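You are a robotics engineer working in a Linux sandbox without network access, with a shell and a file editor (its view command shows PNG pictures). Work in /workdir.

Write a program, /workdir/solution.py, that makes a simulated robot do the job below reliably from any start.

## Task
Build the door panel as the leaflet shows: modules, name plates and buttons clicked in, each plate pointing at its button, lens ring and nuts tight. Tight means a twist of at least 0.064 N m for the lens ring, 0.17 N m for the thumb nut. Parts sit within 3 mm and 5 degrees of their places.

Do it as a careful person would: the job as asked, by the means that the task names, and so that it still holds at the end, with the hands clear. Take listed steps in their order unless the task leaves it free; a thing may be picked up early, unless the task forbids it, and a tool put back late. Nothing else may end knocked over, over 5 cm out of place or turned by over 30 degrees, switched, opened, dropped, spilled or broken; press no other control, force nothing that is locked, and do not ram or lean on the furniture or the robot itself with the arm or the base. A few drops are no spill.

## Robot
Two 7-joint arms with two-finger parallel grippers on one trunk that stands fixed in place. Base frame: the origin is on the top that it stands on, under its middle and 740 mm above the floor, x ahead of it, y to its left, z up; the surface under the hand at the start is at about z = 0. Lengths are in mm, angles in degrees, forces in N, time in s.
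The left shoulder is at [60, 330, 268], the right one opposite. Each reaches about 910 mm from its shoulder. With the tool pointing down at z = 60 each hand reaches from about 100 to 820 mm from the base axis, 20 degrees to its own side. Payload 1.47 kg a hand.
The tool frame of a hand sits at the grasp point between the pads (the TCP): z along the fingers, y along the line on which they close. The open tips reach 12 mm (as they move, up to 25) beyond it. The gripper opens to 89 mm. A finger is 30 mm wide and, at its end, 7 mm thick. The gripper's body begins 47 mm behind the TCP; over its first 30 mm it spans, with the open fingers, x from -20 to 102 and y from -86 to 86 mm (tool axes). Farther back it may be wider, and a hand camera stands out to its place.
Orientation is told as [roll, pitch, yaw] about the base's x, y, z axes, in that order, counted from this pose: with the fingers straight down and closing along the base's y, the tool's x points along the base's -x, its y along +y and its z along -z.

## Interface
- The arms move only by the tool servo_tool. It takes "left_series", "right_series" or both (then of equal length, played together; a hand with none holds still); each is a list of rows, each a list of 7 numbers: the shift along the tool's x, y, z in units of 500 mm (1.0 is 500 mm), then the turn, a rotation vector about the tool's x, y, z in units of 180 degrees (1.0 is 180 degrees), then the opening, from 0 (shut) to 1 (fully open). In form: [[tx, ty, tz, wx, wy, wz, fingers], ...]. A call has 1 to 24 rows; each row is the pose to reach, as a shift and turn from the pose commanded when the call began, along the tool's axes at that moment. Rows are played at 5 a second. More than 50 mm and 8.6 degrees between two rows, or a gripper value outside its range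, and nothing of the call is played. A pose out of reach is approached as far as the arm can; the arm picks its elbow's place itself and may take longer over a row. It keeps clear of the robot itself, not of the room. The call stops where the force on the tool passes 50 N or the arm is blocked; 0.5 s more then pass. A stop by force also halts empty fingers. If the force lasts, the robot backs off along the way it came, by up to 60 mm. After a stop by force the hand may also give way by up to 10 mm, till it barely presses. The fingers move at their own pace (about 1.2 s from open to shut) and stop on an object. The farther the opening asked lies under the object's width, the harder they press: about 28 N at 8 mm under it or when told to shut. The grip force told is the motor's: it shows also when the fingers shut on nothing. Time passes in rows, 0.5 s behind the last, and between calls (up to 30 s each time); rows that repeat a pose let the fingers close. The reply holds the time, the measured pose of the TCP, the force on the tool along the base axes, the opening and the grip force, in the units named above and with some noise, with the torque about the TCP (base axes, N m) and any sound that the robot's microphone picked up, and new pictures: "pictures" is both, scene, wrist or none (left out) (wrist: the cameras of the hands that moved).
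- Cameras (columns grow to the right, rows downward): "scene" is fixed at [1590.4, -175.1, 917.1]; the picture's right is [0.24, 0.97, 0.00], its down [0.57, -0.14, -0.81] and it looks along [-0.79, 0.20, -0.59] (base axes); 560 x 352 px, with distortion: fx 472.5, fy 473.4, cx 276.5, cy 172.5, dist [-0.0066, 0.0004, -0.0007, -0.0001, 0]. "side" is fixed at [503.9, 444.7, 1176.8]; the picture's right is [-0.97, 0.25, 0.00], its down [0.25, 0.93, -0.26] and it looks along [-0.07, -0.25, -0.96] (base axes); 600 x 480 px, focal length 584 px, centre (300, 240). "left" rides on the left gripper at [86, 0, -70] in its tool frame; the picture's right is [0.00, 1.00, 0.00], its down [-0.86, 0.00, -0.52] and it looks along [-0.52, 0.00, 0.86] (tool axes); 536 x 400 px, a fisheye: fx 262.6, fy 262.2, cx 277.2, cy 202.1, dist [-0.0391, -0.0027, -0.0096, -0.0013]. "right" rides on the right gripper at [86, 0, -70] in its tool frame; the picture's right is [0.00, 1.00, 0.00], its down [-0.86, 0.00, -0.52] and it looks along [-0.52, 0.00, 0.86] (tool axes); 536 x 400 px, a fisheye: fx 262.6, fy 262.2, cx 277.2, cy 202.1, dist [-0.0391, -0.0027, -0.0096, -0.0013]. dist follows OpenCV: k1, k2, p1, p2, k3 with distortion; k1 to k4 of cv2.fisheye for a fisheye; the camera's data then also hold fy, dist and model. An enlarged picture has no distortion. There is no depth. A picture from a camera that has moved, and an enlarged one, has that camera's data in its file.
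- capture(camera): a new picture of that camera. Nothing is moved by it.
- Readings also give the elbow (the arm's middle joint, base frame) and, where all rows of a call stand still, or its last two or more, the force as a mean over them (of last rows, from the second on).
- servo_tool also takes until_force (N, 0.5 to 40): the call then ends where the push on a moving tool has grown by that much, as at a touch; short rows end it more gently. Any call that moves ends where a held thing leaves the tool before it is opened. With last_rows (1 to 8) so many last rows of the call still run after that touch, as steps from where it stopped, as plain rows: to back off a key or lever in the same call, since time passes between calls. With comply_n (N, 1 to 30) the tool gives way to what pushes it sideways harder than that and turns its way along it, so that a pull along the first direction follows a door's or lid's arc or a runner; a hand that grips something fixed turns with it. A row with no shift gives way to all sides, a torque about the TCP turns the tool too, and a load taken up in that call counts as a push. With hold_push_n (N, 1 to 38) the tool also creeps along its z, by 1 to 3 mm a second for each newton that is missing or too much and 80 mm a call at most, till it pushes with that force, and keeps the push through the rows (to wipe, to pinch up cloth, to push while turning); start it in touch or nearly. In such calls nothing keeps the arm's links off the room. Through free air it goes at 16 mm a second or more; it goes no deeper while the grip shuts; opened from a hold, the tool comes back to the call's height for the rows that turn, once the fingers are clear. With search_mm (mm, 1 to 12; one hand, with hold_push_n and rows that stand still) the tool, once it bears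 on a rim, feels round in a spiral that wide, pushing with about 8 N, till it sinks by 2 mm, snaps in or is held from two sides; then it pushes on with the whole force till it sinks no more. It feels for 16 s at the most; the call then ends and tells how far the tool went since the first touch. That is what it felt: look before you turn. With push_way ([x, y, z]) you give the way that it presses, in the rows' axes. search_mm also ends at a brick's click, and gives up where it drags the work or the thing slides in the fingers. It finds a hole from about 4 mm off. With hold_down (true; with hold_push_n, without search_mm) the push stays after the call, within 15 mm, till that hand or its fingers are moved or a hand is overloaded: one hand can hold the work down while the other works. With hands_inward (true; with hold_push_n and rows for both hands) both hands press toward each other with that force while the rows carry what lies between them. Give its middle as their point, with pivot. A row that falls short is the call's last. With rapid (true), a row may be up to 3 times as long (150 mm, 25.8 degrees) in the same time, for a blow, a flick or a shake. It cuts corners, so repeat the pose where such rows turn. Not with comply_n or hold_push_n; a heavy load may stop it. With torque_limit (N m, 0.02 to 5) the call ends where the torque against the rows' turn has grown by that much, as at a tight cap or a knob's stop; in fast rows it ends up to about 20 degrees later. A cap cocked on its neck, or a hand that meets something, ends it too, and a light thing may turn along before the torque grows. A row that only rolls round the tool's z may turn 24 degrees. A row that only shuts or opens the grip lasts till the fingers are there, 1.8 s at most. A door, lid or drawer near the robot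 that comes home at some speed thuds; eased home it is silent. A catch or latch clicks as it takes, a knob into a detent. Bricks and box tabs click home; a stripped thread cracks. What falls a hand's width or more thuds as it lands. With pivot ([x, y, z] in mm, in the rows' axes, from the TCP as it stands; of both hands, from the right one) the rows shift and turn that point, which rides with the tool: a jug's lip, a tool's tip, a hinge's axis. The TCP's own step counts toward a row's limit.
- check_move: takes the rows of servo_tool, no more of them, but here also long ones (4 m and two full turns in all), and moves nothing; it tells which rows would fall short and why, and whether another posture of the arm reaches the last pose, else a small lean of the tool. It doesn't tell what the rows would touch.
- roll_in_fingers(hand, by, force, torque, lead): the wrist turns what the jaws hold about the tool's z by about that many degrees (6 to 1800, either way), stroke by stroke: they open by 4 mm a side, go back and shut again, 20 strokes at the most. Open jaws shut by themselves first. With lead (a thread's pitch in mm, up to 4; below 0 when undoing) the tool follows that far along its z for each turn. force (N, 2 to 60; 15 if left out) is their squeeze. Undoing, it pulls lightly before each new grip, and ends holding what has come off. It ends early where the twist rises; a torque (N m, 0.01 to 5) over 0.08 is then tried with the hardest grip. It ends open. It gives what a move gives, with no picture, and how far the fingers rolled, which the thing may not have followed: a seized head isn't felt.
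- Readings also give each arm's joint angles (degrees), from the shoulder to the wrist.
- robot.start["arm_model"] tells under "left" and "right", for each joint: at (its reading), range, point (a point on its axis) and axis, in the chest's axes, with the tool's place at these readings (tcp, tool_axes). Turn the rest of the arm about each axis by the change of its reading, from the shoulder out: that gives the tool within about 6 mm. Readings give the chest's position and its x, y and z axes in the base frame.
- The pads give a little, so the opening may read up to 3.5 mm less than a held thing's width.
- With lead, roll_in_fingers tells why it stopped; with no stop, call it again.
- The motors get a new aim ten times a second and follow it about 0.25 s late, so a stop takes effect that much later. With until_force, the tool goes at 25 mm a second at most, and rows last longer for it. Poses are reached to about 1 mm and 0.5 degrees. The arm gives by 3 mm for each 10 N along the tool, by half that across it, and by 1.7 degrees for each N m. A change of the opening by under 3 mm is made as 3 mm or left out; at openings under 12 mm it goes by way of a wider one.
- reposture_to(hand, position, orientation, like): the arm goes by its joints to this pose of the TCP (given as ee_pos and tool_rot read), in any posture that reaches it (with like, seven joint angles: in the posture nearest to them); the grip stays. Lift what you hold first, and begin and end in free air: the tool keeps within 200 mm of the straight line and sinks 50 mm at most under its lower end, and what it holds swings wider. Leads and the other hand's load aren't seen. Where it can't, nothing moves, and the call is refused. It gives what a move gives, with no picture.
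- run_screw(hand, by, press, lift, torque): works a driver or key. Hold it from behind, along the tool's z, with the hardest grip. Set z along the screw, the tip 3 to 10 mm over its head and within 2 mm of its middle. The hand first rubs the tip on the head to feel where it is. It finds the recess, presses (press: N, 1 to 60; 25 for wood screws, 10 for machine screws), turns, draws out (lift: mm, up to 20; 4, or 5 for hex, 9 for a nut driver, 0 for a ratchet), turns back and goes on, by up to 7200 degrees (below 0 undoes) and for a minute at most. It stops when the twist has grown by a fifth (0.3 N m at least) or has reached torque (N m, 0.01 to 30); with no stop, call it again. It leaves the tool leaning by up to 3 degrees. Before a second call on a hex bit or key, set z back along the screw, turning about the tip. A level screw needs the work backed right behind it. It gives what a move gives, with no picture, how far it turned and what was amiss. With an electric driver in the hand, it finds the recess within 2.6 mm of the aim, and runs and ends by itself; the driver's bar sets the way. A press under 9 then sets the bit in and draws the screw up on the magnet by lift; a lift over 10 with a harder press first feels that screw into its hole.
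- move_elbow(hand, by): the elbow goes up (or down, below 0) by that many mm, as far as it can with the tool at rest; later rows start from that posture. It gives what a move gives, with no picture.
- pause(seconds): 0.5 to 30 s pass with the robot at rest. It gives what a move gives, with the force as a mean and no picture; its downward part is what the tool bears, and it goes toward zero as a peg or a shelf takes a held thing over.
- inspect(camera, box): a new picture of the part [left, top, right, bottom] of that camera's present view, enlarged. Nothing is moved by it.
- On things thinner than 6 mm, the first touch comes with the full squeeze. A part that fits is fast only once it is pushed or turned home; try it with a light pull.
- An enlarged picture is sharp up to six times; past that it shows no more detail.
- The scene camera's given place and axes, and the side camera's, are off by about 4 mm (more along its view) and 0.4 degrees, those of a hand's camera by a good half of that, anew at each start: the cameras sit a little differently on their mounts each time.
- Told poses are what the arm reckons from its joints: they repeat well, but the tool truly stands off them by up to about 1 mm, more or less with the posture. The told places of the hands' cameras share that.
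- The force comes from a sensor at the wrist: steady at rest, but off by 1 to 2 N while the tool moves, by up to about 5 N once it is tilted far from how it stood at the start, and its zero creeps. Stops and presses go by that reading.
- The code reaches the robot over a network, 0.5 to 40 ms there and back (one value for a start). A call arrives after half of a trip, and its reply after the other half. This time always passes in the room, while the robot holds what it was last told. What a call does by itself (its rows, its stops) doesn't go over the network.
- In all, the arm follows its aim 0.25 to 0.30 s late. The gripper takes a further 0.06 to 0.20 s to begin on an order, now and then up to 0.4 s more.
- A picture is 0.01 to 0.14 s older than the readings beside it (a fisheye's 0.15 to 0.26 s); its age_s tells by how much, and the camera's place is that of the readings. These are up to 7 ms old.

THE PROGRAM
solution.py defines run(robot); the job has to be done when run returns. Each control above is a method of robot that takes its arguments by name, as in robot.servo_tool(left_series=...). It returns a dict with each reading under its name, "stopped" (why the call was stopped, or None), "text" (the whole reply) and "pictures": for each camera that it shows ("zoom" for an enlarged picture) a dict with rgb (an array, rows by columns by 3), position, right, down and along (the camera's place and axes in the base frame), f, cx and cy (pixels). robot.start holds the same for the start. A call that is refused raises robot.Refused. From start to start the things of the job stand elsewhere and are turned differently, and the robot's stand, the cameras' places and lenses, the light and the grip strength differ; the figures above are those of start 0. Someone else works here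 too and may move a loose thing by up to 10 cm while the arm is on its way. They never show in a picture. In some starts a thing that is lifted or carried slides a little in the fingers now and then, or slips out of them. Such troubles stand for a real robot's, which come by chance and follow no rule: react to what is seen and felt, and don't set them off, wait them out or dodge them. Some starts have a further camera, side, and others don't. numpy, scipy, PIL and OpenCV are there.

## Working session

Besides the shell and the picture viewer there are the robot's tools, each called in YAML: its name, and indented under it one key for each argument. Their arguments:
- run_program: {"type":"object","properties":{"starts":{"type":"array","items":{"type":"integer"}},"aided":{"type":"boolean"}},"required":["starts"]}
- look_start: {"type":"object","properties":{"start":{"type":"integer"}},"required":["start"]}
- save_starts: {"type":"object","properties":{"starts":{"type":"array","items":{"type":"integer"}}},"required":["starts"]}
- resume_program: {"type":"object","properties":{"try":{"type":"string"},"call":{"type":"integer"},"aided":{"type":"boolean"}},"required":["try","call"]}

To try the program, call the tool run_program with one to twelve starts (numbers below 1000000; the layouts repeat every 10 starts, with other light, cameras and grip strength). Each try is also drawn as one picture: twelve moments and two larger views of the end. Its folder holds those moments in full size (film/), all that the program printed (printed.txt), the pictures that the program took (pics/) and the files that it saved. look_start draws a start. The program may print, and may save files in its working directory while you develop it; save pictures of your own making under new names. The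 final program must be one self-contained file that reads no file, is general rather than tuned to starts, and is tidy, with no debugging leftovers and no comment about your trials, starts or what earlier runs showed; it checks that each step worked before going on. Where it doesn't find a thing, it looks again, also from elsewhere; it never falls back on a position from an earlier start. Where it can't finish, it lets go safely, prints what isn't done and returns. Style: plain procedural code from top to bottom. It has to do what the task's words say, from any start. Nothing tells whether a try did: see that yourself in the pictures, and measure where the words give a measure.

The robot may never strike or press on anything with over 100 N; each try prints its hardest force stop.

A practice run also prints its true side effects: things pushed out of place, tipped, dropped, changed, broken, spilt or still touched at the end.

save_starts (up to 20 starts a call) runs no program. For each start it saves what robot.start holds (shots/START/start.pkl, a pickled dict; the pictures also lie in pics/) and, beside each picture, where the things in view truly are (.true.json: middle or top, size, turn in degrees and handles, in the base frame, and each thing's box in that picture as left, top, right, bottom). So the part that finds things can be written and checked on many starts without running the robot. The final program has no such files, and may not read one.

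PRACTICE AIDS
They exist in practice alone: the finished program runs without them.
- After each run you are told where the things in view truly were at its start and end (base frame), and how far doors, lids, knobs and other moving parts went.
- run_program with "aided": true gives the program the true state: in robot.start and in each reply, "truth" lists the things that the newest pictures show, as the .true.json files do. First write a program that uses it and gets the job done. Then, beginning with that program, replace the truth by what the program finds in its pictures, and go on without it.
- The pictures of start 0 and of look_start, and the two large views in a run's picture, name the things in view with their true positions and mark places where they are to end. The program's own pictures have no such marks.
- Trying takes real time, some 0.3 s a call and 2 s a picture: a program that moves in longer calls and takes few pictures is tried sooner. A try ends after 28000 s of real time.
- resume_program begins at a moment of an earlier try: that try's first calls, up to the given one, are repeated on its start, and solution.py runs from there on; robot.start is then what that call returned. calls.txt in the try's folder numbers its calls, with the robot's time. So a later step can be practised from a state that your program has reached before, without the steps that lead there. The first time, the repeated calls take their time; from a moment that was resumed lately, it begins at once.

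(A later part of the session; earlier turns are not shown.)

```bash
cd /workdir && cat src/j_hand.py
```

```text
# ---------------------------------------------------------------- taking and putting

def either_way(kind, T):
    """The pose and, for a part that has a direction, that pose turned round."""
    return T @ spin([0, 180] if PERIOD[kind] == 360 else [0])


def loose_parts(name):
    return [thing for thing in THINGS if thing["name"] == name and not thing["done"]]


def find_again(name, near, tried=()):
    """Looks for one more part of this name: around a point, then all over the table, then on the panel."""
    spot, views, known = apply(inverse(panel()["pose"]), near)[:2], [], len(THINGS)
    stops = sorted(SURVEY, key=lambda s: length(s[1] - near[:2]))
    for some, reach in ((stops[:3], 130 + SHAPES[name.split()[-1]]["size"].max() / 2), (stops[3:], 1500)):
        views += overviews(sorted(some))
        if not find_parts([name], views, np.maximum(spot - reach, TABLE[0]), np.minimum(spot + reach, TABLE[1])):
            break
    else:
        find_tumbled(name, views)
    for thing in THINGS[known:]:
        thing.update(found_again=True, tried=list(tried))
    return len(THINGS) > known


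def find_lost():
    """Looks for the parts that are not where they were."""
    lost = [thing for thing in THINGS if thing.get("lost")]
    THINGS[:] = [thing for thing in THINGS if not thing.get("lost")]
    for thing in lost:
        find_again(thing["name"], centre(thing), thing["tried"])


def confirm(hand, thing):
    """Fits a resting part anew from where the hand waits, and makes sure that it is still there."""
    form, others = thing["form"], screens(thing)
    views = [photo(hand, corners_of(thing), 15)]
    if seen(views[0], apply(thing["pose"], form["points"]), others).mean() < 0.4:
        return
    plumb = np.arange(3) == np.argmax(np.abs(thing["pose"][2, :3]))
    slack = np.r_[np.where(plumb, 0.3, 3), np.where(plumb, 8, 0.5)]
    starts = [T for way in either_way(thing["kind"], thing["pose"]) for T in aside(way)]
    fits = [fit(form, T, views, slack, (2, 1.5, 1, 0.7, 0.5, 0.5), others) for T in starts]
    turned = length(turn_of(inverse(thing["pose"]) @ np.array(fits))) > 90
    scores = [edge_score(form, T, views, others) for T in fits] - 0.04 * turned
    note("confirm", thing, max(scores), inverse(thing["pose"]) @ fits[np.argmax(scores)])
    if max(scores) < (0.15 if thing.get("found_again") else 0.3):
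        thing["lost"] = True
        raise Trouble(f"the {thing['name']} is not where it was")
    name, thing["pose"] = thing["name"], fits[np.argmax(scores)]
    thing["name"] = name_of(thing["kind"], thing["pose"], views)
    if thing["name"] != name:
        raise Trouble(f"what seemed to be the {name} is the {thing['name']}")
    if turned[np.argmax(scores)]:
        raise Trouble(f"the {name} lies the other way round")


def grip(hand, thing, hold, width, spare=10, run_up=30):
    """Goes in from where the hand waits, and closes the fingers on a thing."""
    aim = thing["pose"] @ hold
    if not set_elbow(hand, [backed(aim, run_up), aim]):
        raise Trouble(f"the {hand} arm has no room to take the {thing['name']}")
    glide(hand, backed(aim, run_up))
    if not touch(hand, aim, 5, 4):
        settle(hand, aim, 0.9)
    if length(tool(hand)[:3, 3] - aim[:3, 3]) > 2.5:
        thing["margin"] += 1.5
        raise Trouble(f"the fingers met something on the way to the {thing['name']}")
    set_fingers(hand, max(width - spare, 0))
    note("grip", thing, gap(hand) - width, inverse(aim) @ tool(hand))
    if not max(width - 0.4 * spare, 1) < gap(hand) < width + 0.4 * spare - 2:
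        set_fingers(hand, opening_for(width, spare))
        thing["lost"] = True
        raise Trouble(f"the fingers did not close on the {thing['name']}")
    off = (inverse(aim) @ tool(hand))[:3, 3] * (1, 0, 1)
    thing.update(hand=hand, width=min(width, round(gap(hand) + 0.5)), hold=hold @ pose(off), found_again=False)


def take(plan):
    """Grips a part as planned."""
    hand, thing = plan["hand"], plan["thing"]
    say(plan)
    thing["pose"] = plan["start"]
    thing["tried"].append((hand, plan["start"] @ plan["hold"]))
    go(hand, hover(thing["pose"] @ plan["hold"]), opening_for(plan["width"], 10))
    confirm(hand, thing)
    grip(hand, thing, plan["hold"], plan["width"], 55 if plan["rough"] else 10)


def drag_free(thing):
    """Drags a part that no hand can take to where one can."""
    plan = plan_drag(thing)
    if not plan:
        raise Trouble(f"no hand can take the {thing['name']}")
    hand, start, end = plan
    go(hand, hover(start), 0)
    if not set_elbow(hand, [start, end]):
        raise Trouble(f"the {hand} arm has no room to drag the {thing['name']}")
    thing["lost"] = True
    glide(hand, backed(start, 30))
    glide(hand, lifted(start, 5), 10)
    if touch(hand, lifted(start, -4), 3, 1):
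        note("touch", thing, 0, inverse(start) @ tool(hand))
        play(hand, line(tool(hand), end - start + tool(hand), 4), hold_push_n=6, push_way=downward(hand))
        note("touch", thing, 0, inverse(end) @ tool(hand))
    glide(hand, lifted(tool(hand), 5), 10)
    glide(hand, hover(tool(hand)), 15)
    find_lost()


def measure(hand, thing):
    """Fits a held part anew, since it may have shifted between the fingers."""
    form, views = thing["form"], [photo(hand, corners_of(thing), 8)]
    pinched = np.arange(3) == np.argmax(np.abs(thing["hold"][:3, 1]))
    plumb = np.arange(3) == np.argmax(np.abs(thing["pose"][2, :3]))
    slack = np.r_[np.where(pinched | plumb, 0.35, 1), np.where(pinched, 3, 0.5)]
    fits = [fit(form, thing["pose"], views, slack, (1.5, 1, 0.7, 0.5, 0.5))]
    scores = [edge_score(form, fits[0], views)]
    if scores[0] < 0.35 or length(apply(fits[0], form["middle"]) - centre(thing)) > 1.2:
        slack = np.r_[np.where(pinched, 0.3, np.where(plumb, 5, 0.7)), np.where(pinched, 10, 1)]
        fits += [fit(form, lifted(thing["pose"], -down), views, slack, (3, 2, 1.5, 1, 0.7, 0.5, 0.5)) for down in (0, 3, 6)]
        scores += [edge_score(form, T, views) - 0.01 for T in fits[1:]]
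    note("in hand", thing, max(scores), inverse(tool(hand)) @ fits[np.argmax(scores)] @ thing["hold"])
    if max(scores) > 0.15:
        thing.update(pose=fits[np.argmax(scores)], hold=inverse(fits[np.argmax(scores)]) @ tool(hand))


def let_go(hand, spare=6):
    """Opens the fingers and draws the hand back."""
    thing = held(hand)
    thing["hand"] = None
    set_fingers(hand, opening_for(thing["width"], spare))
    glide(hand, backed(tool(hand), 30), 15)


def put_down(hand, goal):
    """Lowers the held part onto the mat or table and leaves it there."""
    thing = held(hand)
    go(hand, lifted(goal, 60) @ thing["hold"])
    measure(hand, thing)
    glide(hand, lifted(goal, 45) @ thing["hold"])
    if touch(hand, lifted(goal, 7) @ thing["hold"], 4, 3) and (thing["pose"] - goal)[2, 3] > 9:
        thing["tried"].append((None, goal))
        raise Trouble(f"something lies where the {thing['name']} was to be put")
    ground = min(clearance(thing["form"], goal[None], [top])[0] for top in things_of("table", "mat"))
    touch(hand, lifted(goal, -ground - 3) @ thing["hold"], 4, 1.5)
    let_go(hand)
    thing["pose"] = lifted(goal, -ground)
    glide(hand, lifted(tool(hand), 50))


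def free_hand(hand):
    """After a mishap: lifts the hand clear, and puts down what it still holds."""
    thing = held(hand)
    if thing:
        glide(hand, lifted(tool(hand), max(110 - corners_of(thing)[:, 2].min(), 0)))
        goals, extras = spare_poses(thing, rest_of(thing))
        group = dict(width=thing["width"], holds=thing["hold"][None], cost=[0])
        costs = turn_costs(hand, [group], goals)[0] + extras
        costs += [min(room_costs(thing, group, T, 6)[0], 50) if cost < np.inf else 0 for T, cost in zip(goals, costs)]
        put_down(hand, goals[np.argmin(costs)])
    elif tool(hand)[2, 3] < 110:
        glide(hand, hover(tool(hand)), 15)


def hand_over(rail):
    """Stands up a rail that lies on its side, if a hand can lift it: the other takes it over by its flange."""
    meetings = pose((400, 0, 220)) @ spin([[180], [0]]) @ pose(turn=(-45, 0, 0))
    plan = cheapest(plan_move(rail, goals, 0, 18, hands=[hand]) for hand, goals in zip(HANDS, meetings))
    if not plan:
        return False
    giver, taker = plan["hand"], OTHER[plan["hand"]]
    take(plan)
    glide(giver, lifted(tool(giver), 70))
    go(giver, plan["goal"] @ rail["hold"])
    measure(giver, rail)
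    x, turn = np.array(list(product(range(-70, 71, 5), (0, 180)))).T
    holds = pose(np.outer(x, (1, 0, 0)) + (0, 5.5, 17 + tip_reach(3))) @ spin(turn) @ DOWN
    room = clearance(hand_shape(3, 17), rail["pose"] @ holds, [dict(form=hand_shape(10, 20), pose=tool(giver))], 15)
    hold = holds[np.argmin(best_posture(taker, rail["pose"] @ holds)[1] + np.abs(x) / 25 - room)]
    go(taker, backed(rail["pose"] @ hold, 60), 17)
    grip(taker, rail, hold, 3)
    set_fingers(giver, 20)
    glide(giver, backed(tool(giver), 100), 15)
    free_hand(taker)
    return True
```

```bash
cd /workdir && cat src/k_build.py
```

```text
# ---------------------------------------------------------------- building
# Seats are poses in the panel's frame. For each kind: how far above its seat a part first meets
# the panel, and how far above it the part stays when it is in but not yet pressed or screwed home.

ENTRY = dict.fromkeys(BAYS, 18) | dict(ring=6, plate=6, button=6, rail=8, block=30, nut=10)
PROUD = dict.fromkeys(BAYS, 3.5) | dict(ring=2, plate=1.2, button=1, rail=0, block=4, nut=6)
CLICKING = (*BAYS, "plate", "button")
THREADS = dict(ring=(0.75, 0.11), nut=(1.0, 0.27))  # pitch and tightening torque in N m
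STEPS = ([(kind, pose([(x, 0, 12)])) for kind, x in BAYS.items()] + [("ring", pose([(BAYS["camera"], 0, 42)]))]
         + [(colour + " plate", pose([(x, PLATE_Y, PANEL_TOP)])) for colour, x in ROWS.items()]
         + [("button", pose([(x, BUTTON_Y, PANEL_TOP)])) for x in ROWS.values()]
         + 2 * [("rail", spin([0, 180]) @ pose((0, RAIL_Y, PANEL_TOP)))]
         + 2 * [("block", spin([0, 180]) @ pose((STUD_X, 0, PANEL_TOP)))]
         + 2 * [("nut", spin([0, 180]) @ pose((STUD_X, 0, PANEL_TOP + 20)))])


def limit_of(kind):
    """The height above its seat below which a part is in, and not on a rim."""
    return 13 if kind in BAYS else min(PROUD[kind] + 4, (PROUD[kind] + ENTRY[kind]) / 2)


def seat_view(hand, seat):
    return photo(hand, [apply(panel()["pose"] @ seat, (0, 0, 10))], 90)


def panel_seen(views, cover):
    """The panel's pose as these views show it, with the parts that are in; a further part covers some of it."""
    form = shape([moved((thing["form"]["edges"], thing["form"]["solids"]), thing.get("seat", pose()))
                  for thing in THINGS if thing["done"] or thing is panel()])
    T = fit(form, panel()["pose"], views, (1.5, 1.5, 0.7, 0.1, 0.1, 0.2), (3, 2, 1.5, 1, 0.7, 0.5), [cover])
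    note("panel", panel(), edge_score(form, T, views, [cover]), inverse(cover["pose"]) @ T @ inverse(panel()["pose"]) @ cover["pose"])
    return T if edge_score(form, T, views, [cover]) > 0.2 else panel()["pose"]


def fetch(name, seats):
    """Picks up a part of this name in a way that lets it be set in; returns the hand and the seat."""
    kind = name.split()[-1]
    seats = np.concatenate([alike(kind, seat) for seat in seats])
    goals = lifted(panel()["pose"] @ seats, min(PROUD[kind], 4))
    for worst in (7, 11, 14, 14):
        if not loose_parts(name) and not find_again(name, centre(panel())):
            raise Trouble(f"the {name} is not in sight")
        loose, plans = loose_parts(name), []
        for thing in loose:
            if not any(plan["cost"] < 3 for plan in plans):
                plans += filter(None, [plan_move(thing, goals, 0, worst, kind in THREADS)])
        if not plans and kind == "rail" and any(hand_over(thing) for thing in loose if rest_of(thing) > 45):
            continue
        plan = cheapest(plans) or next(filter(None, map(plan_set_down, loose + neighbours(loose[0]))), None)
        if not plan:
            drag_free(loose[0])
            continue
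        take(plan)
        glide(plan["hand"], lifted(tool(plan["hand"]), 70))
        if plans:
            return plan["hand"], seats[np.argmin(np.abs(goals - plan["goal"]).max((1, 2)))]
        put_down(plan["hand"], plan["goal"])
        plan["thing"]["lost"] = plan["rough"] or plan["start"][2, :3] @ plan["goal"][2, :3] < 0.7  # it may have toppled
        find_lost()
    raise Trouble(f"no hand can take the {name}")


def set_in(hand, seat):
    """Lowers the held part into its seat."""
    thing = held(hand)
    kind, above = thing["kind"], lifted(seat, ENTRY[thing["kind"]] + 22)
    go(hand, lifted(panel()["pose"] @ above, 20) @ thing["hold"])
    if not set_elbow(hand, [panel()["pose"] @ T @ thing["hold"] for T in (above, seat)]):
        raise Trouble(f"the {hand} arm has no room to set the {thing['name']} in")
    for _ in range(3):
        glide(hand, panel()["pose"] @ above @ thing["hold"])
        measure(hand, thing)
        aim = panel_seen([seat_view(hand, seat)], thing) @ seat
        glide(hand, lifted(aim, ENTRY[kind] + 4) @ thing["hold"])
        settle(hand, lifted(aim, ENTRY[kind] + 4) @ thing["hold"], 0.8 if kind in BAYS else 0.4)
        touch(hand, lifted(aim, min(PROUD[kind], 4) - 3.5) @ thing["hold"], 12 if kind in BAYS else 5, 1.5)
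        note("touch", thing, 0, inverse(aim) @ thing["pose"])
        if (thing["pose"] - aim)[2, 3] > limit_of(kind) - 1.2:
            play(hand, [tool(hand)] * 2, hold_push_n=8, push_way=downward(hand), search_mm=3)
            note("search", thing, 0, inverse(aim) @ thing["pose"])
        if (thing["pose"] - aim)[2, 3] < limit_of(kind) and length((thing["pose"] - aim)[:2, 3]) < 4.5:
            return thing
        glide(hand, lifted(tool(hand), 20), 10)
    raise Trouble(f"the {thing['name']} does not go in")


def sits(thing, seat, views, highest):
    """Whether the views show a part in its seat, at most this much too high."""
    T = panel_seen(views, thing)
    others = [other for other in resting(thing) if other["done"]] + [dict(panel(), pose=T)]
    fits = [fit(thing["form"], lifted(way, height), views, (0.5, 0.5, 2, 2, 2, 2), (1.5, 1, 0.7, 0.5, 0.5), others)
            for way in either_way(thing["kind"], T @ seat) for height in np.arange(0, ENTRY[thing["kind"]] + 1, 2.5)]
    turned = length(turn_of(inverse(T @ seat) @ np.array(fits))) > 90
    scores = [edge_score(thing["form"], found, views, others) for found in fits] - 0.07 * turned / len(views)
    off, score = inverse(T @ seat) @ fits[np.argmax(scores)], max(scores)
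    note("seated", thing, score, off)
    good = score > 0.15 and length(off[:2, 3]) < 2.5 and off[2, 3] < highest and length(turn_of(off)) < 4.5
    thing.update(pose=panel()["pose"] @ seat @ off, lost=not good and score < 0.35)
    return good


def check_seat(hand, thing, seat, highest):
    """Makes sure by a picture that a part which the hand has left sits in its seat."""
    glide(hand, lifted(tool(hand), max(corners_of(thing)[:, 2].max() + 72 - tool(hand)[2, 3], 0)))
    if not sits(thing, seat, [seat_view(hand, seat)], highest):
        raise Trouble(f"the {thing['name']} does not seem to be in its seat")


def left_in_seat(name, seats):
    """A part that an earlier attempt has left in one of the seats, as seen from two sides, and that seat."""
    for thing, seat in product(loose_parts(name), seats):
        T, views = panel()["pose"] @ seat, []
        if length((thing["pose"] - T)[:2, 3]) < 10:
            thing["pose"] = lifted(T, PROUD[thing["kind"]])
            study([top_of(corners_of(thing))], views)
            unfixed = thing["kind"] in THREADS or thing["kind"] in CLICKING and not STATE["clicks"]
            if views and sits(thing, seat, views, limit_of(thing["kind"]) + 1 if unfixed else 2.5):
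                return thing, seat
    return None


def press(thing, seat):
    """Presses a part home with the finger tips, until it clicks."""
    opening, top = (24, 29.4) if thing["kind"] == "camera" else (0, thing["form"]["corners"][:, 2].max())
    tools = panel()["pose"] @ seat @ spin(np.arange(0, 360, 30)) @ pose((0, 0, top + tip_reach(opening))) @ DOWN
    costs = [best_posture(hand, tools)[1] + np.abs(polar(hand, tools)[:, 5] - polar(hand, tool(hand))[5]) / 90
             + length((tool(hand) - tools[0])[:3, 3]) / 100 + reluctance(thing, hand, tools) for hand in HANDS]
    which, k = np.unravel_index(np.argmin(costs), np.shape(costs))
    hand, home = HANDS[which], tools[k]
    thing["tried"].append((hand, home))
    go(hand, lifted(home, 50), opening)
    check_seat(hand, thing, seat, limit_of(thing["kind"]) + 1)
    set_elbow(hand, [home])
    glide(hand, lifted(home, 3 + (inverse(panel()["pose"] @ seat) @ thing["pose"])[2, 3]))
    free, slant = force_on(hand), apply(spin(bearing_of(hand, home[:3, 3])), (-0.45, 0, -1))
    for _ in range(24):
        push, left = force_on(hand) - free, (tool(hand) - home)[2, 3]
        jolt = push[2] * left > 125 + 15 * len(thing["tried"])  # the part would shoot home too hard
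        if push[2] > (12 if STATE["clicks"] else 48) or left < -5 or jolt:
            break
        step = slant * (3 if push[2] < 38 else 1.5) + push * (0.25, 0.25, 0)  # the arm gives upward and outward
        if play(hand, [pose(step) @ tool(hand)] * 2)["stopped"]:
            break
        note("press", thing, STATE["clicks"], inverse(home) @ tool(hand))
    glide(hand, lifted(tool(hand), 50), 15)
    if not STATE["clicks"]:
        raise Trouble(f"the {thing['name']} did not click in")


def screw(thing, seat):
    """Turns a ring or nut until it is tight."""
    if not thing["hand"]:
        plan = plan_move(thing, thing["pose"][None], 0, 14, True)
        if not plan:
            raise Trouble(f"no hand can turn the {thing['name']}")
        take(plan)
    (lead, torque), hand = THREADS[thing["kind"]], thing["hand"]
    thing["hand"], stops = None, 0
    for _ in range(8):
        reply = order("roll_in_fingers", hand=hand, by=1800, force=60 if stops else 15, torque=torque, lead=lead)
        note("roll", thing, 0, inverse(thing["pose"]) @ tool(hand) @ inverse(thing["hold"]))
        slip = re.search(r"too hard.*?about ([\d.]+) N m", reply["text"])
        stops += "rose to the torque" in reply["text"] or bool(slip and float(slip[1]) > 0.8 * torque)
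        if stops == 2 or gap(hand) < thing["width"] / 2:
            break
    OPENING[hand] = gap(hand)
    glide(hand, backed(tool(hand), 30), 15)
    if stops < 2:
        raise Trouble(f"the {thing['name']} does not get tight")
    check_seat(hand, thing, seat, 2.5)


def bring(name, seats):
    """Fetches a part and sets it in; returns it and its seat. A part that is to be turned stays in the hand."""
    find_lost()
    hand, seat = fetch(name, seats)
    STATE["clicks"] = 0
    thing = set_in(hand, seat)
    thing["tried"] = []
    if thing["kind"] not in THREADS:
        let_go(hand)
        if STATE["clicks"] or thing["kind"] not in CLICKING:
            check_seat(hand, thing, seat, 2.5)
    return thing, seat


def install(name, seats):
    """Brings a part into its seat and makes it fast."""
    thing, seat = left_in_seat(name, seats) or bring(name, seats)
    if thing["kind"] in THREADS:
        screw(thing, seat)
    elif thing["kind"] in CLICKING and not STATE["clicks"]:
        press(thing, seat)
    thing.update(done=True, seat=seat, pose=panel()["pose"] @ seat)
    for other in neighbours(thing, -2):
        other["lost"] = True


def steps_left():
    """The leaflet's steps that are not yet done, each with the seats that are still free."""
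    done, steps = [thing for thing in THINGS if thing["done"]], []
    for name, seats in STEPS:
        free = [seat for seat in seats if all(length((thing["seat"] - seat)[:3, 3]) > 1 for thing in done)]
        if len(free) > sum(name == other for other, _ in steps) * (len(seats) - 1):
            steps.append((name, free))
    return steps


def build():
    """Works through the leaflet's steps in their order; a step that fails is tried again."""
    failures = 0
    while steps_left():
        name, seats = steps_left()[0]
        try:
            for hand in HANDS if failures else ():
                free_hand(hand)
            install(name, seats)
            failures = 0
        except Trouble as trouble:
            print(f"{name}: {trouble}")
            failures += 1
            if failures == 8:
                raise


def look_around():
    """Finds the leaflet, the panel and the parts."""
    views = []
    for _ in range(3):
        views += overviews(SURVEY)
        T = None if things_of("leaflet") else find_leaflet(views)
        if T is not None:
            add_thing("leaflet", "leaflet", T)
        T = find_panel(views)
        if T is not None:
            break
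    else:
        raise Trouble("the panel is not in sight")
    add_thing("panel", "panel", T)
    add_thing("mat", "mat", T)
    views = clear_panel(views)
    T = pose_of_axes(*(calibrate("right", views) + calibrate("left", views))[:3].T / 2)
    for thing in things_of("panel", "mat"):
        thing["pose"] = T
    for name in find_parts([name for name, _ in STEPS], views, *TABLE):
        find_again(name, centre(panel()))


def run(robot):
    begin(robot)
    try:
        for hand in HANDS:
            glide(hand, lifted(tool(hand), 400 - tool(hand)[2, 3]))
        for hand in HANDS:
            reposture(hand, ARM[hand]["home"], ARM[hand]["parked"][0])
        look_around()
        build()
        put_leaflet_back()
    except Trouble as trouble:
        print(f"Giving up: {trouble}. Parts not in place:", ", ".join(name for name, _ in steps_left()) or "none")
    for hand in HANDS:
        with suppress(Trouble):
            free_hand(hand)
            park(hand)
```

```bash
cd /workdir && cat src/h_scene.py
```

```text
# ---------------------------------------------------------------- finding the things

def raised_points(views):
    """Points well above the table, from features that two views share."""
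    sift, matcher = cv2.SIFT_create(1200, contrastThreshold=0.02), cv2.BFMatcher()
    features, points = [], [np.zeros((0, 3))]
    for view in views:
        keys, codes = sift.detectAndCompute(cv2.cvtColor(view["rgb"], cv2.COLOR_RGB2GRAY), None)
        if len(keys) > 10:
            rays = np.c_[(cv2.KeyPoint_convert(keys) - view["centre"]) / view["f"], np.ones(len(keys))]
            features.append((eye(view)[:3, 3], unit(rays @ eye(view)[:3, :3].T), codes))
    for (a, rays_a, codes_a), (b, rays_b, codes_b) in combinations(features, 2):
        if 50 < length(a - b) < 350:
            pairs = np.array([(m.queryIdx, m.trainIdx) for m, second in matcher.knnMatch(codes_a, codes_b, 2)
                              if m.distance < 0.8 * second.distance], int).reshape(-1, 2)
            u, v = rays_a[pairs[:, 0]], rays_b[pairs[:, 1]]
            across = np.cross(u, v)
            far = np.sum(np.cross(b - a, v) * across, 1) / (length(across) ** 2 + 1e-9)
            met = a + far[:, None] * u
            points.append(met[(np.abs(unit(across) @ (b - a)) < 4) & (far > 120) & (met[:, 2] > 45) & (met[:, 2] < 330)])
    return np.concatenate(points)


def main_plane(points):
    """A frame on the plane that holds most of the points, and how many it holds."""
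    a, b, c = points[np.random.default_rng(0).integers(len(points), size=(3, 1500))]
    normals = unit(np.cross(b - a, c - a))
    near = (np.abs(normals @ points.T - np.sum(normals * a, 1)[:, None]) < 4) & (length(normals) > 0.5)[:, None]
    chosen = points[near[np.argmax(near.sum(1))]]
    middle = np.median(chosen, 0)
    normal = np.linalg.svd(chosen - chosen.mean(0), full_matrices=False)[2][2]
    normal = normal * np.sign(normal[2])
    return pose(middle + normal * (normal @ (chosen.mean(0) - middle)), turn_onto(UP, normal)), len(chosen)


def find_leaflet(views):
    """The pose of the leaflet's stand, or None."""
    form, points = SHAPES["leaflet"], raised_points(views)
    plane, count = main_plane(points) if len(points) > 30 else (None, 0)
    if count < 30:
        return None
    grid = cells((-400, -400), (400, 400))
    found = search(form, spin(np.arange(360)) @ pose((0, -150, 0)), edge_maps(views, plane, grid), grid)
    return fit(form, plane @ found[0][0], views, (4, 4, 4, 1.5, 1.5, 1.5), (6, 4, 3, 2, 2)) if found else None


def find_panel(views):
    """The pose of the panel's chassis on its mat, or None."""
    form, grid, others = SHAPES["panel"], cells((100, -400), (800, 400)), things_of("leaflet")
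    found = search(form, ways_to_lie("panel", UP, [MAT_TOP]), edge_maps(views, pose(), grid, others), grid)
    slack = (5, 5, 0.1, 0.05, 0.05, 2)
    fits = [fit(SHAPES["station"], T, views, slack, (12, 9, 6, 4, 3, 2), others) for T, _ in found[:3]]
    scores = [edge_score(SHAPES["station"], T, views, others, 2.5) for T in fits]
    return fits[np.argmax(scores)] if max(scores, default=0) > 0.2 else None


def panel():
    return things_of("panel")[0]


def screens(*but):
    """The things that can hide a part from a camera."""
    return [thing for thing in resting(*but) if thing["kind"] not in ("table", "mat")]


def mat_rim(points):
    """How far points in the panel's frame lie outside the mat, seen from above."""
    return np.max(np.abs(points[..., :2] - SHAPES["mat"]["middle"][:2]) - SHAPES["mat"]["size"][:2] / 2, -1)


def clutter(views, grid, others):
    """How unlike the bare mat or table (0 to 1) each cell of a grid in the panel's frame looks."""
    rim = mat_rim(grid)
    points, maps = apply(panel()["pose"], grid - MAT_TOP * (rim > 0)[..., None] * UP), []
    for view in views:
        shown = (shown_cells(view, points, others) > 0) & (np.abs(rim) > 4)
        image = np.log(cv2.GaussianBlur(sample(view["rgb"], project(view, points)).astype(np.float32), (0, 0), 1) + 8)
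        image = np.dstack([150 * image.mean(2), 500 * np.diff(image, axis=2)])
        for ground in (shown & (rim < 0), shown & (rim > 0)):
            image[ground] -= np.median(image[ground], 0) if ground.any() else 0
        image = image * shown[..., None] + 128
        coarse = np.pad(np.clip(image[::3, ::3], 0, 255).astype(np.uint8), ((1, 1), (1, 1), (0, 0)), constant_values=128)
        image -= cv2.resize(cv2.medianBlur(coarse, 27)[1:-1, 1:-1], image.shape[1::-1])
        image[..., 0] = np.maximum(image[..., 0], 0.4 * image[..., 0])  # shadows count less
        maps.append(np.where(shown, length(image), np.inf))
    count = np.isfinite(maps).sum(0)
    typical = np.take_along_axis(np.sort(maps, 0), count[None] // 2, 0)[0]
    return np.where(count > 0, np.clip(typical / np.where(rim < 0, 15, 36) - 0.6, 0, 1), 0.3)


def footprints(things, grid, margin):
    """The cells of a grid in the panel's frame that lie under the things, or within a margin of them."""
    covered = np.zeros(grid.shape[:2], np.uint8)
    for thing in things:
        for body in thing["form"]["solids"]:
            corners = apply(inverse(panel()["pose"]) @ thing["pose"], body["corners"]) - grid[0, 0]
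            cv2.fillConvexPoly(covered, cv2.convexHull(np.round(corners[:, :2] / CELL).astype(np.int32)), 1)
    return cv2.distanceTransform(1 - covered, cv2.DIST_L2, 5) * CELL <= margin


def blobs(filled, grid, least):
    """The cells of each patch of clutter that no known thing explains and that has this area at least."""
    patches = cv2.morphologyEx((filled > 0.5).astype(np.uint8), cv2.MORPH_CLOSE, np.ones((7, 7)))
    labels, count = ndimage.label(ndimage.binary_opening(patches & ~footprints(screens(), grid, 5), np.ones((4, 4))))
    found = (grid[labels == k + 1] for k in range(count))
    return [blob for blob in found if len(blob) * CELL ** 2 >= least]


def propped(form, T):
    """The pose tilted as if the shape lay across the mat's rim."""
    points = apply(T, form["corners"])
    ground = MAT_TOP * (mat_rim(apply(inverse(panel()["pose"]), points)) < 0)
    foot = vec(*points.mean(0)[:2], points[:, 2].min())
    x, y, height = np.linalg.lstsq(np.c_[(points - foot)[:, :2], np.ones(len(points))], ground, rcond=None)[0]
    return lifted(turned_about(T, foot, turn_onto(UP, vec(-x, -y, 1))), height - foot[2])


def levelled(kind, T):
    """The pose made exactly level if the part lies nearly so, wholly on the mat or wholly off it."""
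    form = SHAPES[kind]
    up = min((apply(T, way) - T[:3, 3] for way in RESTS[kind]), key=lambda way: angle_between(way, UP))
    level = turned_about(T, apply(T, form["middle"]), turn_onto(up, UP))
    points = apply(level, form["corners"])
    on_mat = mat_rim(apply(inverse(panel()["pose"]), points)) < 0
    level = lifted(level, MAT_TOP * on_mat.any() - points[:, 2].min())
    shift = length(points - apply(T, form["corners"])).max() + length(apply(level, form["corners"]) - points).max()
    return level if on_mat.all() == on_mat.any() and shift < 3 else T


def name_of(kind, T, views):
    """What a part is called. Name plates differ by colour, which glare washes out on some faces."""
    if kind != "plate":
        return kind
    points = apply(T, SHAPES[kind]["middle"] + AROUND * (6.5, 9, 5.5))
    red, green, blue = np.concatenate([sample(view["rgb"], project(view, points)) for view in views]).T + 8.0
    greenness, yellowness = np.percentile([green / red, red / blue], 80, axis=1)
    return ("yellow" if yellowness > 1.65 else "green" if greenness > 1.3 else "white") + " plate"


def hands_by_distance(point):
    return sorted(HANDS, key=lambda hand: length(point - ARM[hand]["shoulder"]))


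def bearing_of(hand, point):
    return heading(point - ARM[hand]["shoulder"])


def from_new_side(points, origin, views):
    """Whether a camera at the origin sees the points from another side than the views do."""
    middle = points.mean(0)
    return all(angle_between(origin - middle, eye(view)[:3, 3] - points).min() > 13 for view in views)


def sharp_views(points, views):
    """The views that show the points large and unhidden, each from another side."""
    middle, span, sharp = points.mean(0), length(np.ptp(points, axis=0)), []
    for view in views[::-1]:
        scale = view["f"] / max(apply(inverse(eye(view)), middle)[2], 50)
        if (scale > min(2.6, 230 / span) and from_new_side(points, eye(view)[:3, 3], sharp)
                and seen(view, points, screens()).mean() > 0.7):
            sharp.append(view)
    return sharp


def top_of(points):
    """The points, raised to just above the highest of them."""
    return points * (1, 1, 0) + (points[:, 2].max() + 1) * UP


def study(spots, views):
    """Adds views until each spot, a cloud of points, shows sharply from two sides."""
    for points in spots:
        middle, span = points.mean(0), length(np.ptp(points, axis=0))
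        for hand in np.repeat(hands_by_distance(middle), 2).tolist():
            sharp = sharp_views(points, views)
            earlier = [eye(view)[:3, 3] + point - middle for view in sharp for point in points[::4]]
            if len(sharp) >= 2 or not come_to_see(hand, middle, max(200, span), bearing_of(hand, middle), earlier):
                continue
            for other in spots:
                sharp = sharp_views(other, views)
                if other is points or (len(sharp) < 2 and in_sight(hand, other)
                                       and from_new_side(other, (tool(hand) @ MOUNT[hand])[:3, 3], sharp)):
                    views.append(photo(hand, other, 35))


def hollow(kind, thing):
    """How deep a part can lie within the outline of a thing."""
    return (18 if kind in BAYS else 5) * (thing is panel())


def merit_of(kind, T, views, others):
    """How well a resting part's pose explains the views, less what it hovers above things or sinks into them."""
    below = things_of("table", "mat") + others
    gaps = vec(*(clearance(SHAPES[kind], T[None], [thing])[0] for thing in below))
    amiss = max(gaps.min(), -np.min(gaps + [hollow(kind, thing) for thing in below]))
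    printed = distance([LABEL], apply(inverse(panel()["pose"]) @ T, SHAPES[kind]["middle"])) < 8
    return edge_score(SHAPES[kind], T, views, others) * (0.95 + 0.05 * T[2, 2]) - 0.04 * max(amiss - 1, 0) - 0.1 * printed


def best_fit(kind, starts, views, others, lean=1):
    """The best pose of a resting part from several starts: merit, kind, pose. A level start may lean that much."""
    form, fits = SHAPES[kind], []
    for T in starts:
        plumb = np.abs(T[2, :3]) > 0.999
        slack = (3, 3, 3, *np.where(plumb | ~plumb.any(), 8, lean))
        fits.append(fit(form, T, views, slack, (3, 2, 1.5, 1, 0.7, 0.5), others))
    return max(((merit_of(kind, T, views, others), kind, T) for T in fits), key=lambda option: option[0])


def aside(T):
    return pose([(0, 0, 0), (2, 0, 0), (-2, 0, 0), (0, 2, 0), (0, -2, 0)]) @ T


def nearby(kind, T):
    """Poses that a fit may have missed: a little aside or askew, the other way round, or the right way up."""
    middle, size = pose(SHAPES[kind]["middle"] * UP), SHAPES[kind]["size"]
    askew = np.diag(np.minimum(450 / np.sqrt(size @ size - size ** 2), 12))
    turned = T @ middle @ pose(turn=np.r_[180 * np.eye(3), askew, -askew]) @ inverse(middle)
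    return [*aside(T), *(other for other in turned if other[2, 2] > min(T[2, 2] - 0.3, -0.7))]


def polished(kind, T, views, lean=1):
    """The merit and pose of the best fit near a first one."""
    merit = 0
    for _ in range(3):
        before, (merit, _, T) = merit, best_fit(kind, nearby(kind, T), views, screens(), lean)
        if not before + 0.02 < merit < 0.45 or merit < 0.15:
            break
    return merit, T


def fits_in(kind, views, layer, grid, filled, effort):
    """The likeliest poses of a kind of part on a grid, some for each way to lie, with their merit."""
    form, others = SHAPES[kind], screens()
    for up in RESTS[kind]:
        peaks = [T for T, _ in search(form, ways_to_lie(kind, up, (-MAT_TOP, 0)), layer, grid, filled)[:30]]
        peaks = panel()["pose"] @ np.reshape(peaks, (-1, 4, 4))
        peaks = peaks[clearance(form, peaks, others) > -3][:1 + effort ** 2]
        for T, turn in product(peaks, {period_of(kind, up) * k / 2 / effort for k in range(2 * effort)}):
            level = turned_about(T, apply(T, form["middle"] * UP), turn * UP)
            tilted = propped(form, level)
            starts = [level, tilted] if np.abs(tilted - level)[2].max() > 0.02 else [level]
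            yield best_fit(kind, starts, views, others, effort ** 3)


def find_parts(names, wide, low, high):
    """Looks for the named parts in a region of the panel's frame and adds them; returns the names left."""
    names, views, grid = list(names), [], cells(low, high)
    for (group, area), (least, effort) in product(((LARGE, 700), (SMALL, 130)), ((0.45, 1), (0.29, 2))):
        kinds, options = sorted({name.split()[-1] for name in names} & set(group)), []
        if not kinds:
            continue
        filled = clutter(wide, grid, screens())
        patches = sorted(blobs(filled, grid, area), key=lambda blob: blob[:, 0].mean())
        spots = [apply(panel()["pose"], blob[::len(blob) // 30 + 1] + 8 * UP) for blob in patches]
        study(spots, views)
        for blob, points in zip(patches, spots):
            sharp, window = sharp_views(points, views)[:3], cells(blob.min(0)[:2] - 20, blob.max(0)[:2] + 20)
            layer = edge_maps(sharp, panel()["pose"], window, screens(), fine=3)
            inside = sample(filled.astype(np.float32), (window - grid[0, 0])[..., :2] / CELL)
            fits = [option for kind in kinds if sharp and SHAPES[kind]["size"].max() < 1.5 * length(np.ptp(blob, axis=0)) + 10
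                    for option in fits_in(kind, sharp, layer, window, inside, effort)]
            for _, kind, T in sorted(fits, key=lambda option: -option[0])[:6]:
                merit, T = polished(kind, T, sharp)
                options.append((merit, name_of(kind, T, sharp), levelled(kind, T)))
        for merit, name, T in sorted(options, key=lambda option: -option[0]):
            kind = name.split()[-1]
            if merit > least and name in names and clearance(SHAPES[kind], T[None], screens())[0] > -3:
                add_thing(name, kind, T)
                note(name, THINGS[-1], merit, T)
                names.remove(name)
    return names


def places_in(kind, views, low, high):
    """The likeliest poses of a part that lies on or against other things, in a region of the panel's frame."""
    form, frame, grid, levels = SHAPES[kind], panel()["pose"], cells(low, high), np.arange(-1, 23)
    points = grid + levels[:, None, None, None] * LEVEL * UP
    gaps = [distance(thing["form"]["solids"], apply(inverse(thing["pose"]) @ frame, points)) for thing in resting()]
    room = np.min([gap + hollow(kind, thing) for gap, thing in zip(gaps, resting())], 0)
    layer, nearest = edge_maps(views, frame, grid, things_of(*TALL), fine=2), np.min(gaps, 0)
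    stacks = [np.array([layer(level, direction) for level in levels]) * (nearest > 3) for direction in range(8)]
    possible = (room > form["size"].min() / 2 - 3) & (nearest < form["size"].max() / 2 + 4)
    return frame @ search_space(form, stacks, points, possible)


def doubt(kind, T, views):
    """What speaks against a part's pose: the views show edges of other things that it would hide."""
    cover, shown = dict(form=SHAPES[kind], pose=T), 0
    for thing in screens():
        if clearance(cover["form"], T[None], [thing])[0] < 20:
            shown += np.subtract(*(edge_tally(thing["form"], thing["pose"], views, screens(thing) + more)[0]
                                   for more in ([], [cover])))
    return max(shown, 0) / edge_tally(cover["form"], T, views, screens())[1]


def fit_tumbled(name, spots, margin, wide):
    """The merit and pose of the best fit of a part that lies any way up near some spots in the panel's frame."""
    kind, views, points, options = name.split()[-1], [], np.concatenate(spots)[:, :2], []
    study([apply(panel()["pose"], spot) for spot in spots], views)
    starts = places_in(kind, views + wide, points.min(0) - margin, points.max(0) + margin) if views else []
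    for _, _, T in sorted((best_fit(kind, [T], views, screens(), 8) for T in starts), key=lambda option: -option[0])[:5]:
        points = top_of(apply(T, SHAPES[kind]["corners"]))
        study([points], views)
        merit, T = polished(kind, T, views, 8)
        if name_of(kind, T, sharp_views(points, views) or views) == name:
            options.append((merit - doubt(kind, T, views), T))
    return max(options, key=lambda option: option[0], default=(0, pose()))


def find_tumbled(name, wide):
    """Looks for a part that leans on something, or else lies on the panel, and adds it."""
    kind, grid, options = name.split()[-1], cells(*TABLE), []
    size = SHAPES[kind]["size"].max()
    for blob in blobs(clutter(wide, grid, screens()), grid, 2 * size + 50):
        if 0.4 < length(np.ptp(blob, axis=0)) / size < 3:
            options.append(fit_tumbled(name, [blob[::len(blob) // 30 + 1] + 12 * UP], 25, []))
    if all(merit < 0.4 for merit, _ in options):
        spots = [AROUND * (45, 40, 10) + (x, 0, 50) for x in (-120, -40, 40, 120)]
        options.append(fit_tumbled(name, spots, size / 3 + 20, wide))
    merit, T = max(options, key=lambda option: option[0])
    note("tumbled", None, merit, T)
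    if merit > 0.24:
        add_thing(name, kind, T)


def calibrate(hand, views):
    """Corrects the mount of a hand's camera from views of the panel with the hand turned different ways."""
    for x, turn in ((-60, -80), (-90, 0), (90, 0), (60, 80)):
        point = apply(panel()["pose"], (x, 0, PANEL_TOP))
        if come_to_see(hand, point, 250, bearing_of(hand, point) + turn):
            views.append(photo(hand, [point], 120))
    own, slack = [view for view in views if view["hand"] == hand], (3, 3, 0.1, 0.05, 0.05, 0.5)
    T = fit(SHAPES["station"], panel()["pose"], own, slack, (5, 4, 3, 2, 1.5), things_of("leaflet"), hand)
    return fit(SHAPES["panel"], T, own, slack, (1.5, 1, 0.7, 0.5, 0.5), things_of("leaflet"), hand)
```

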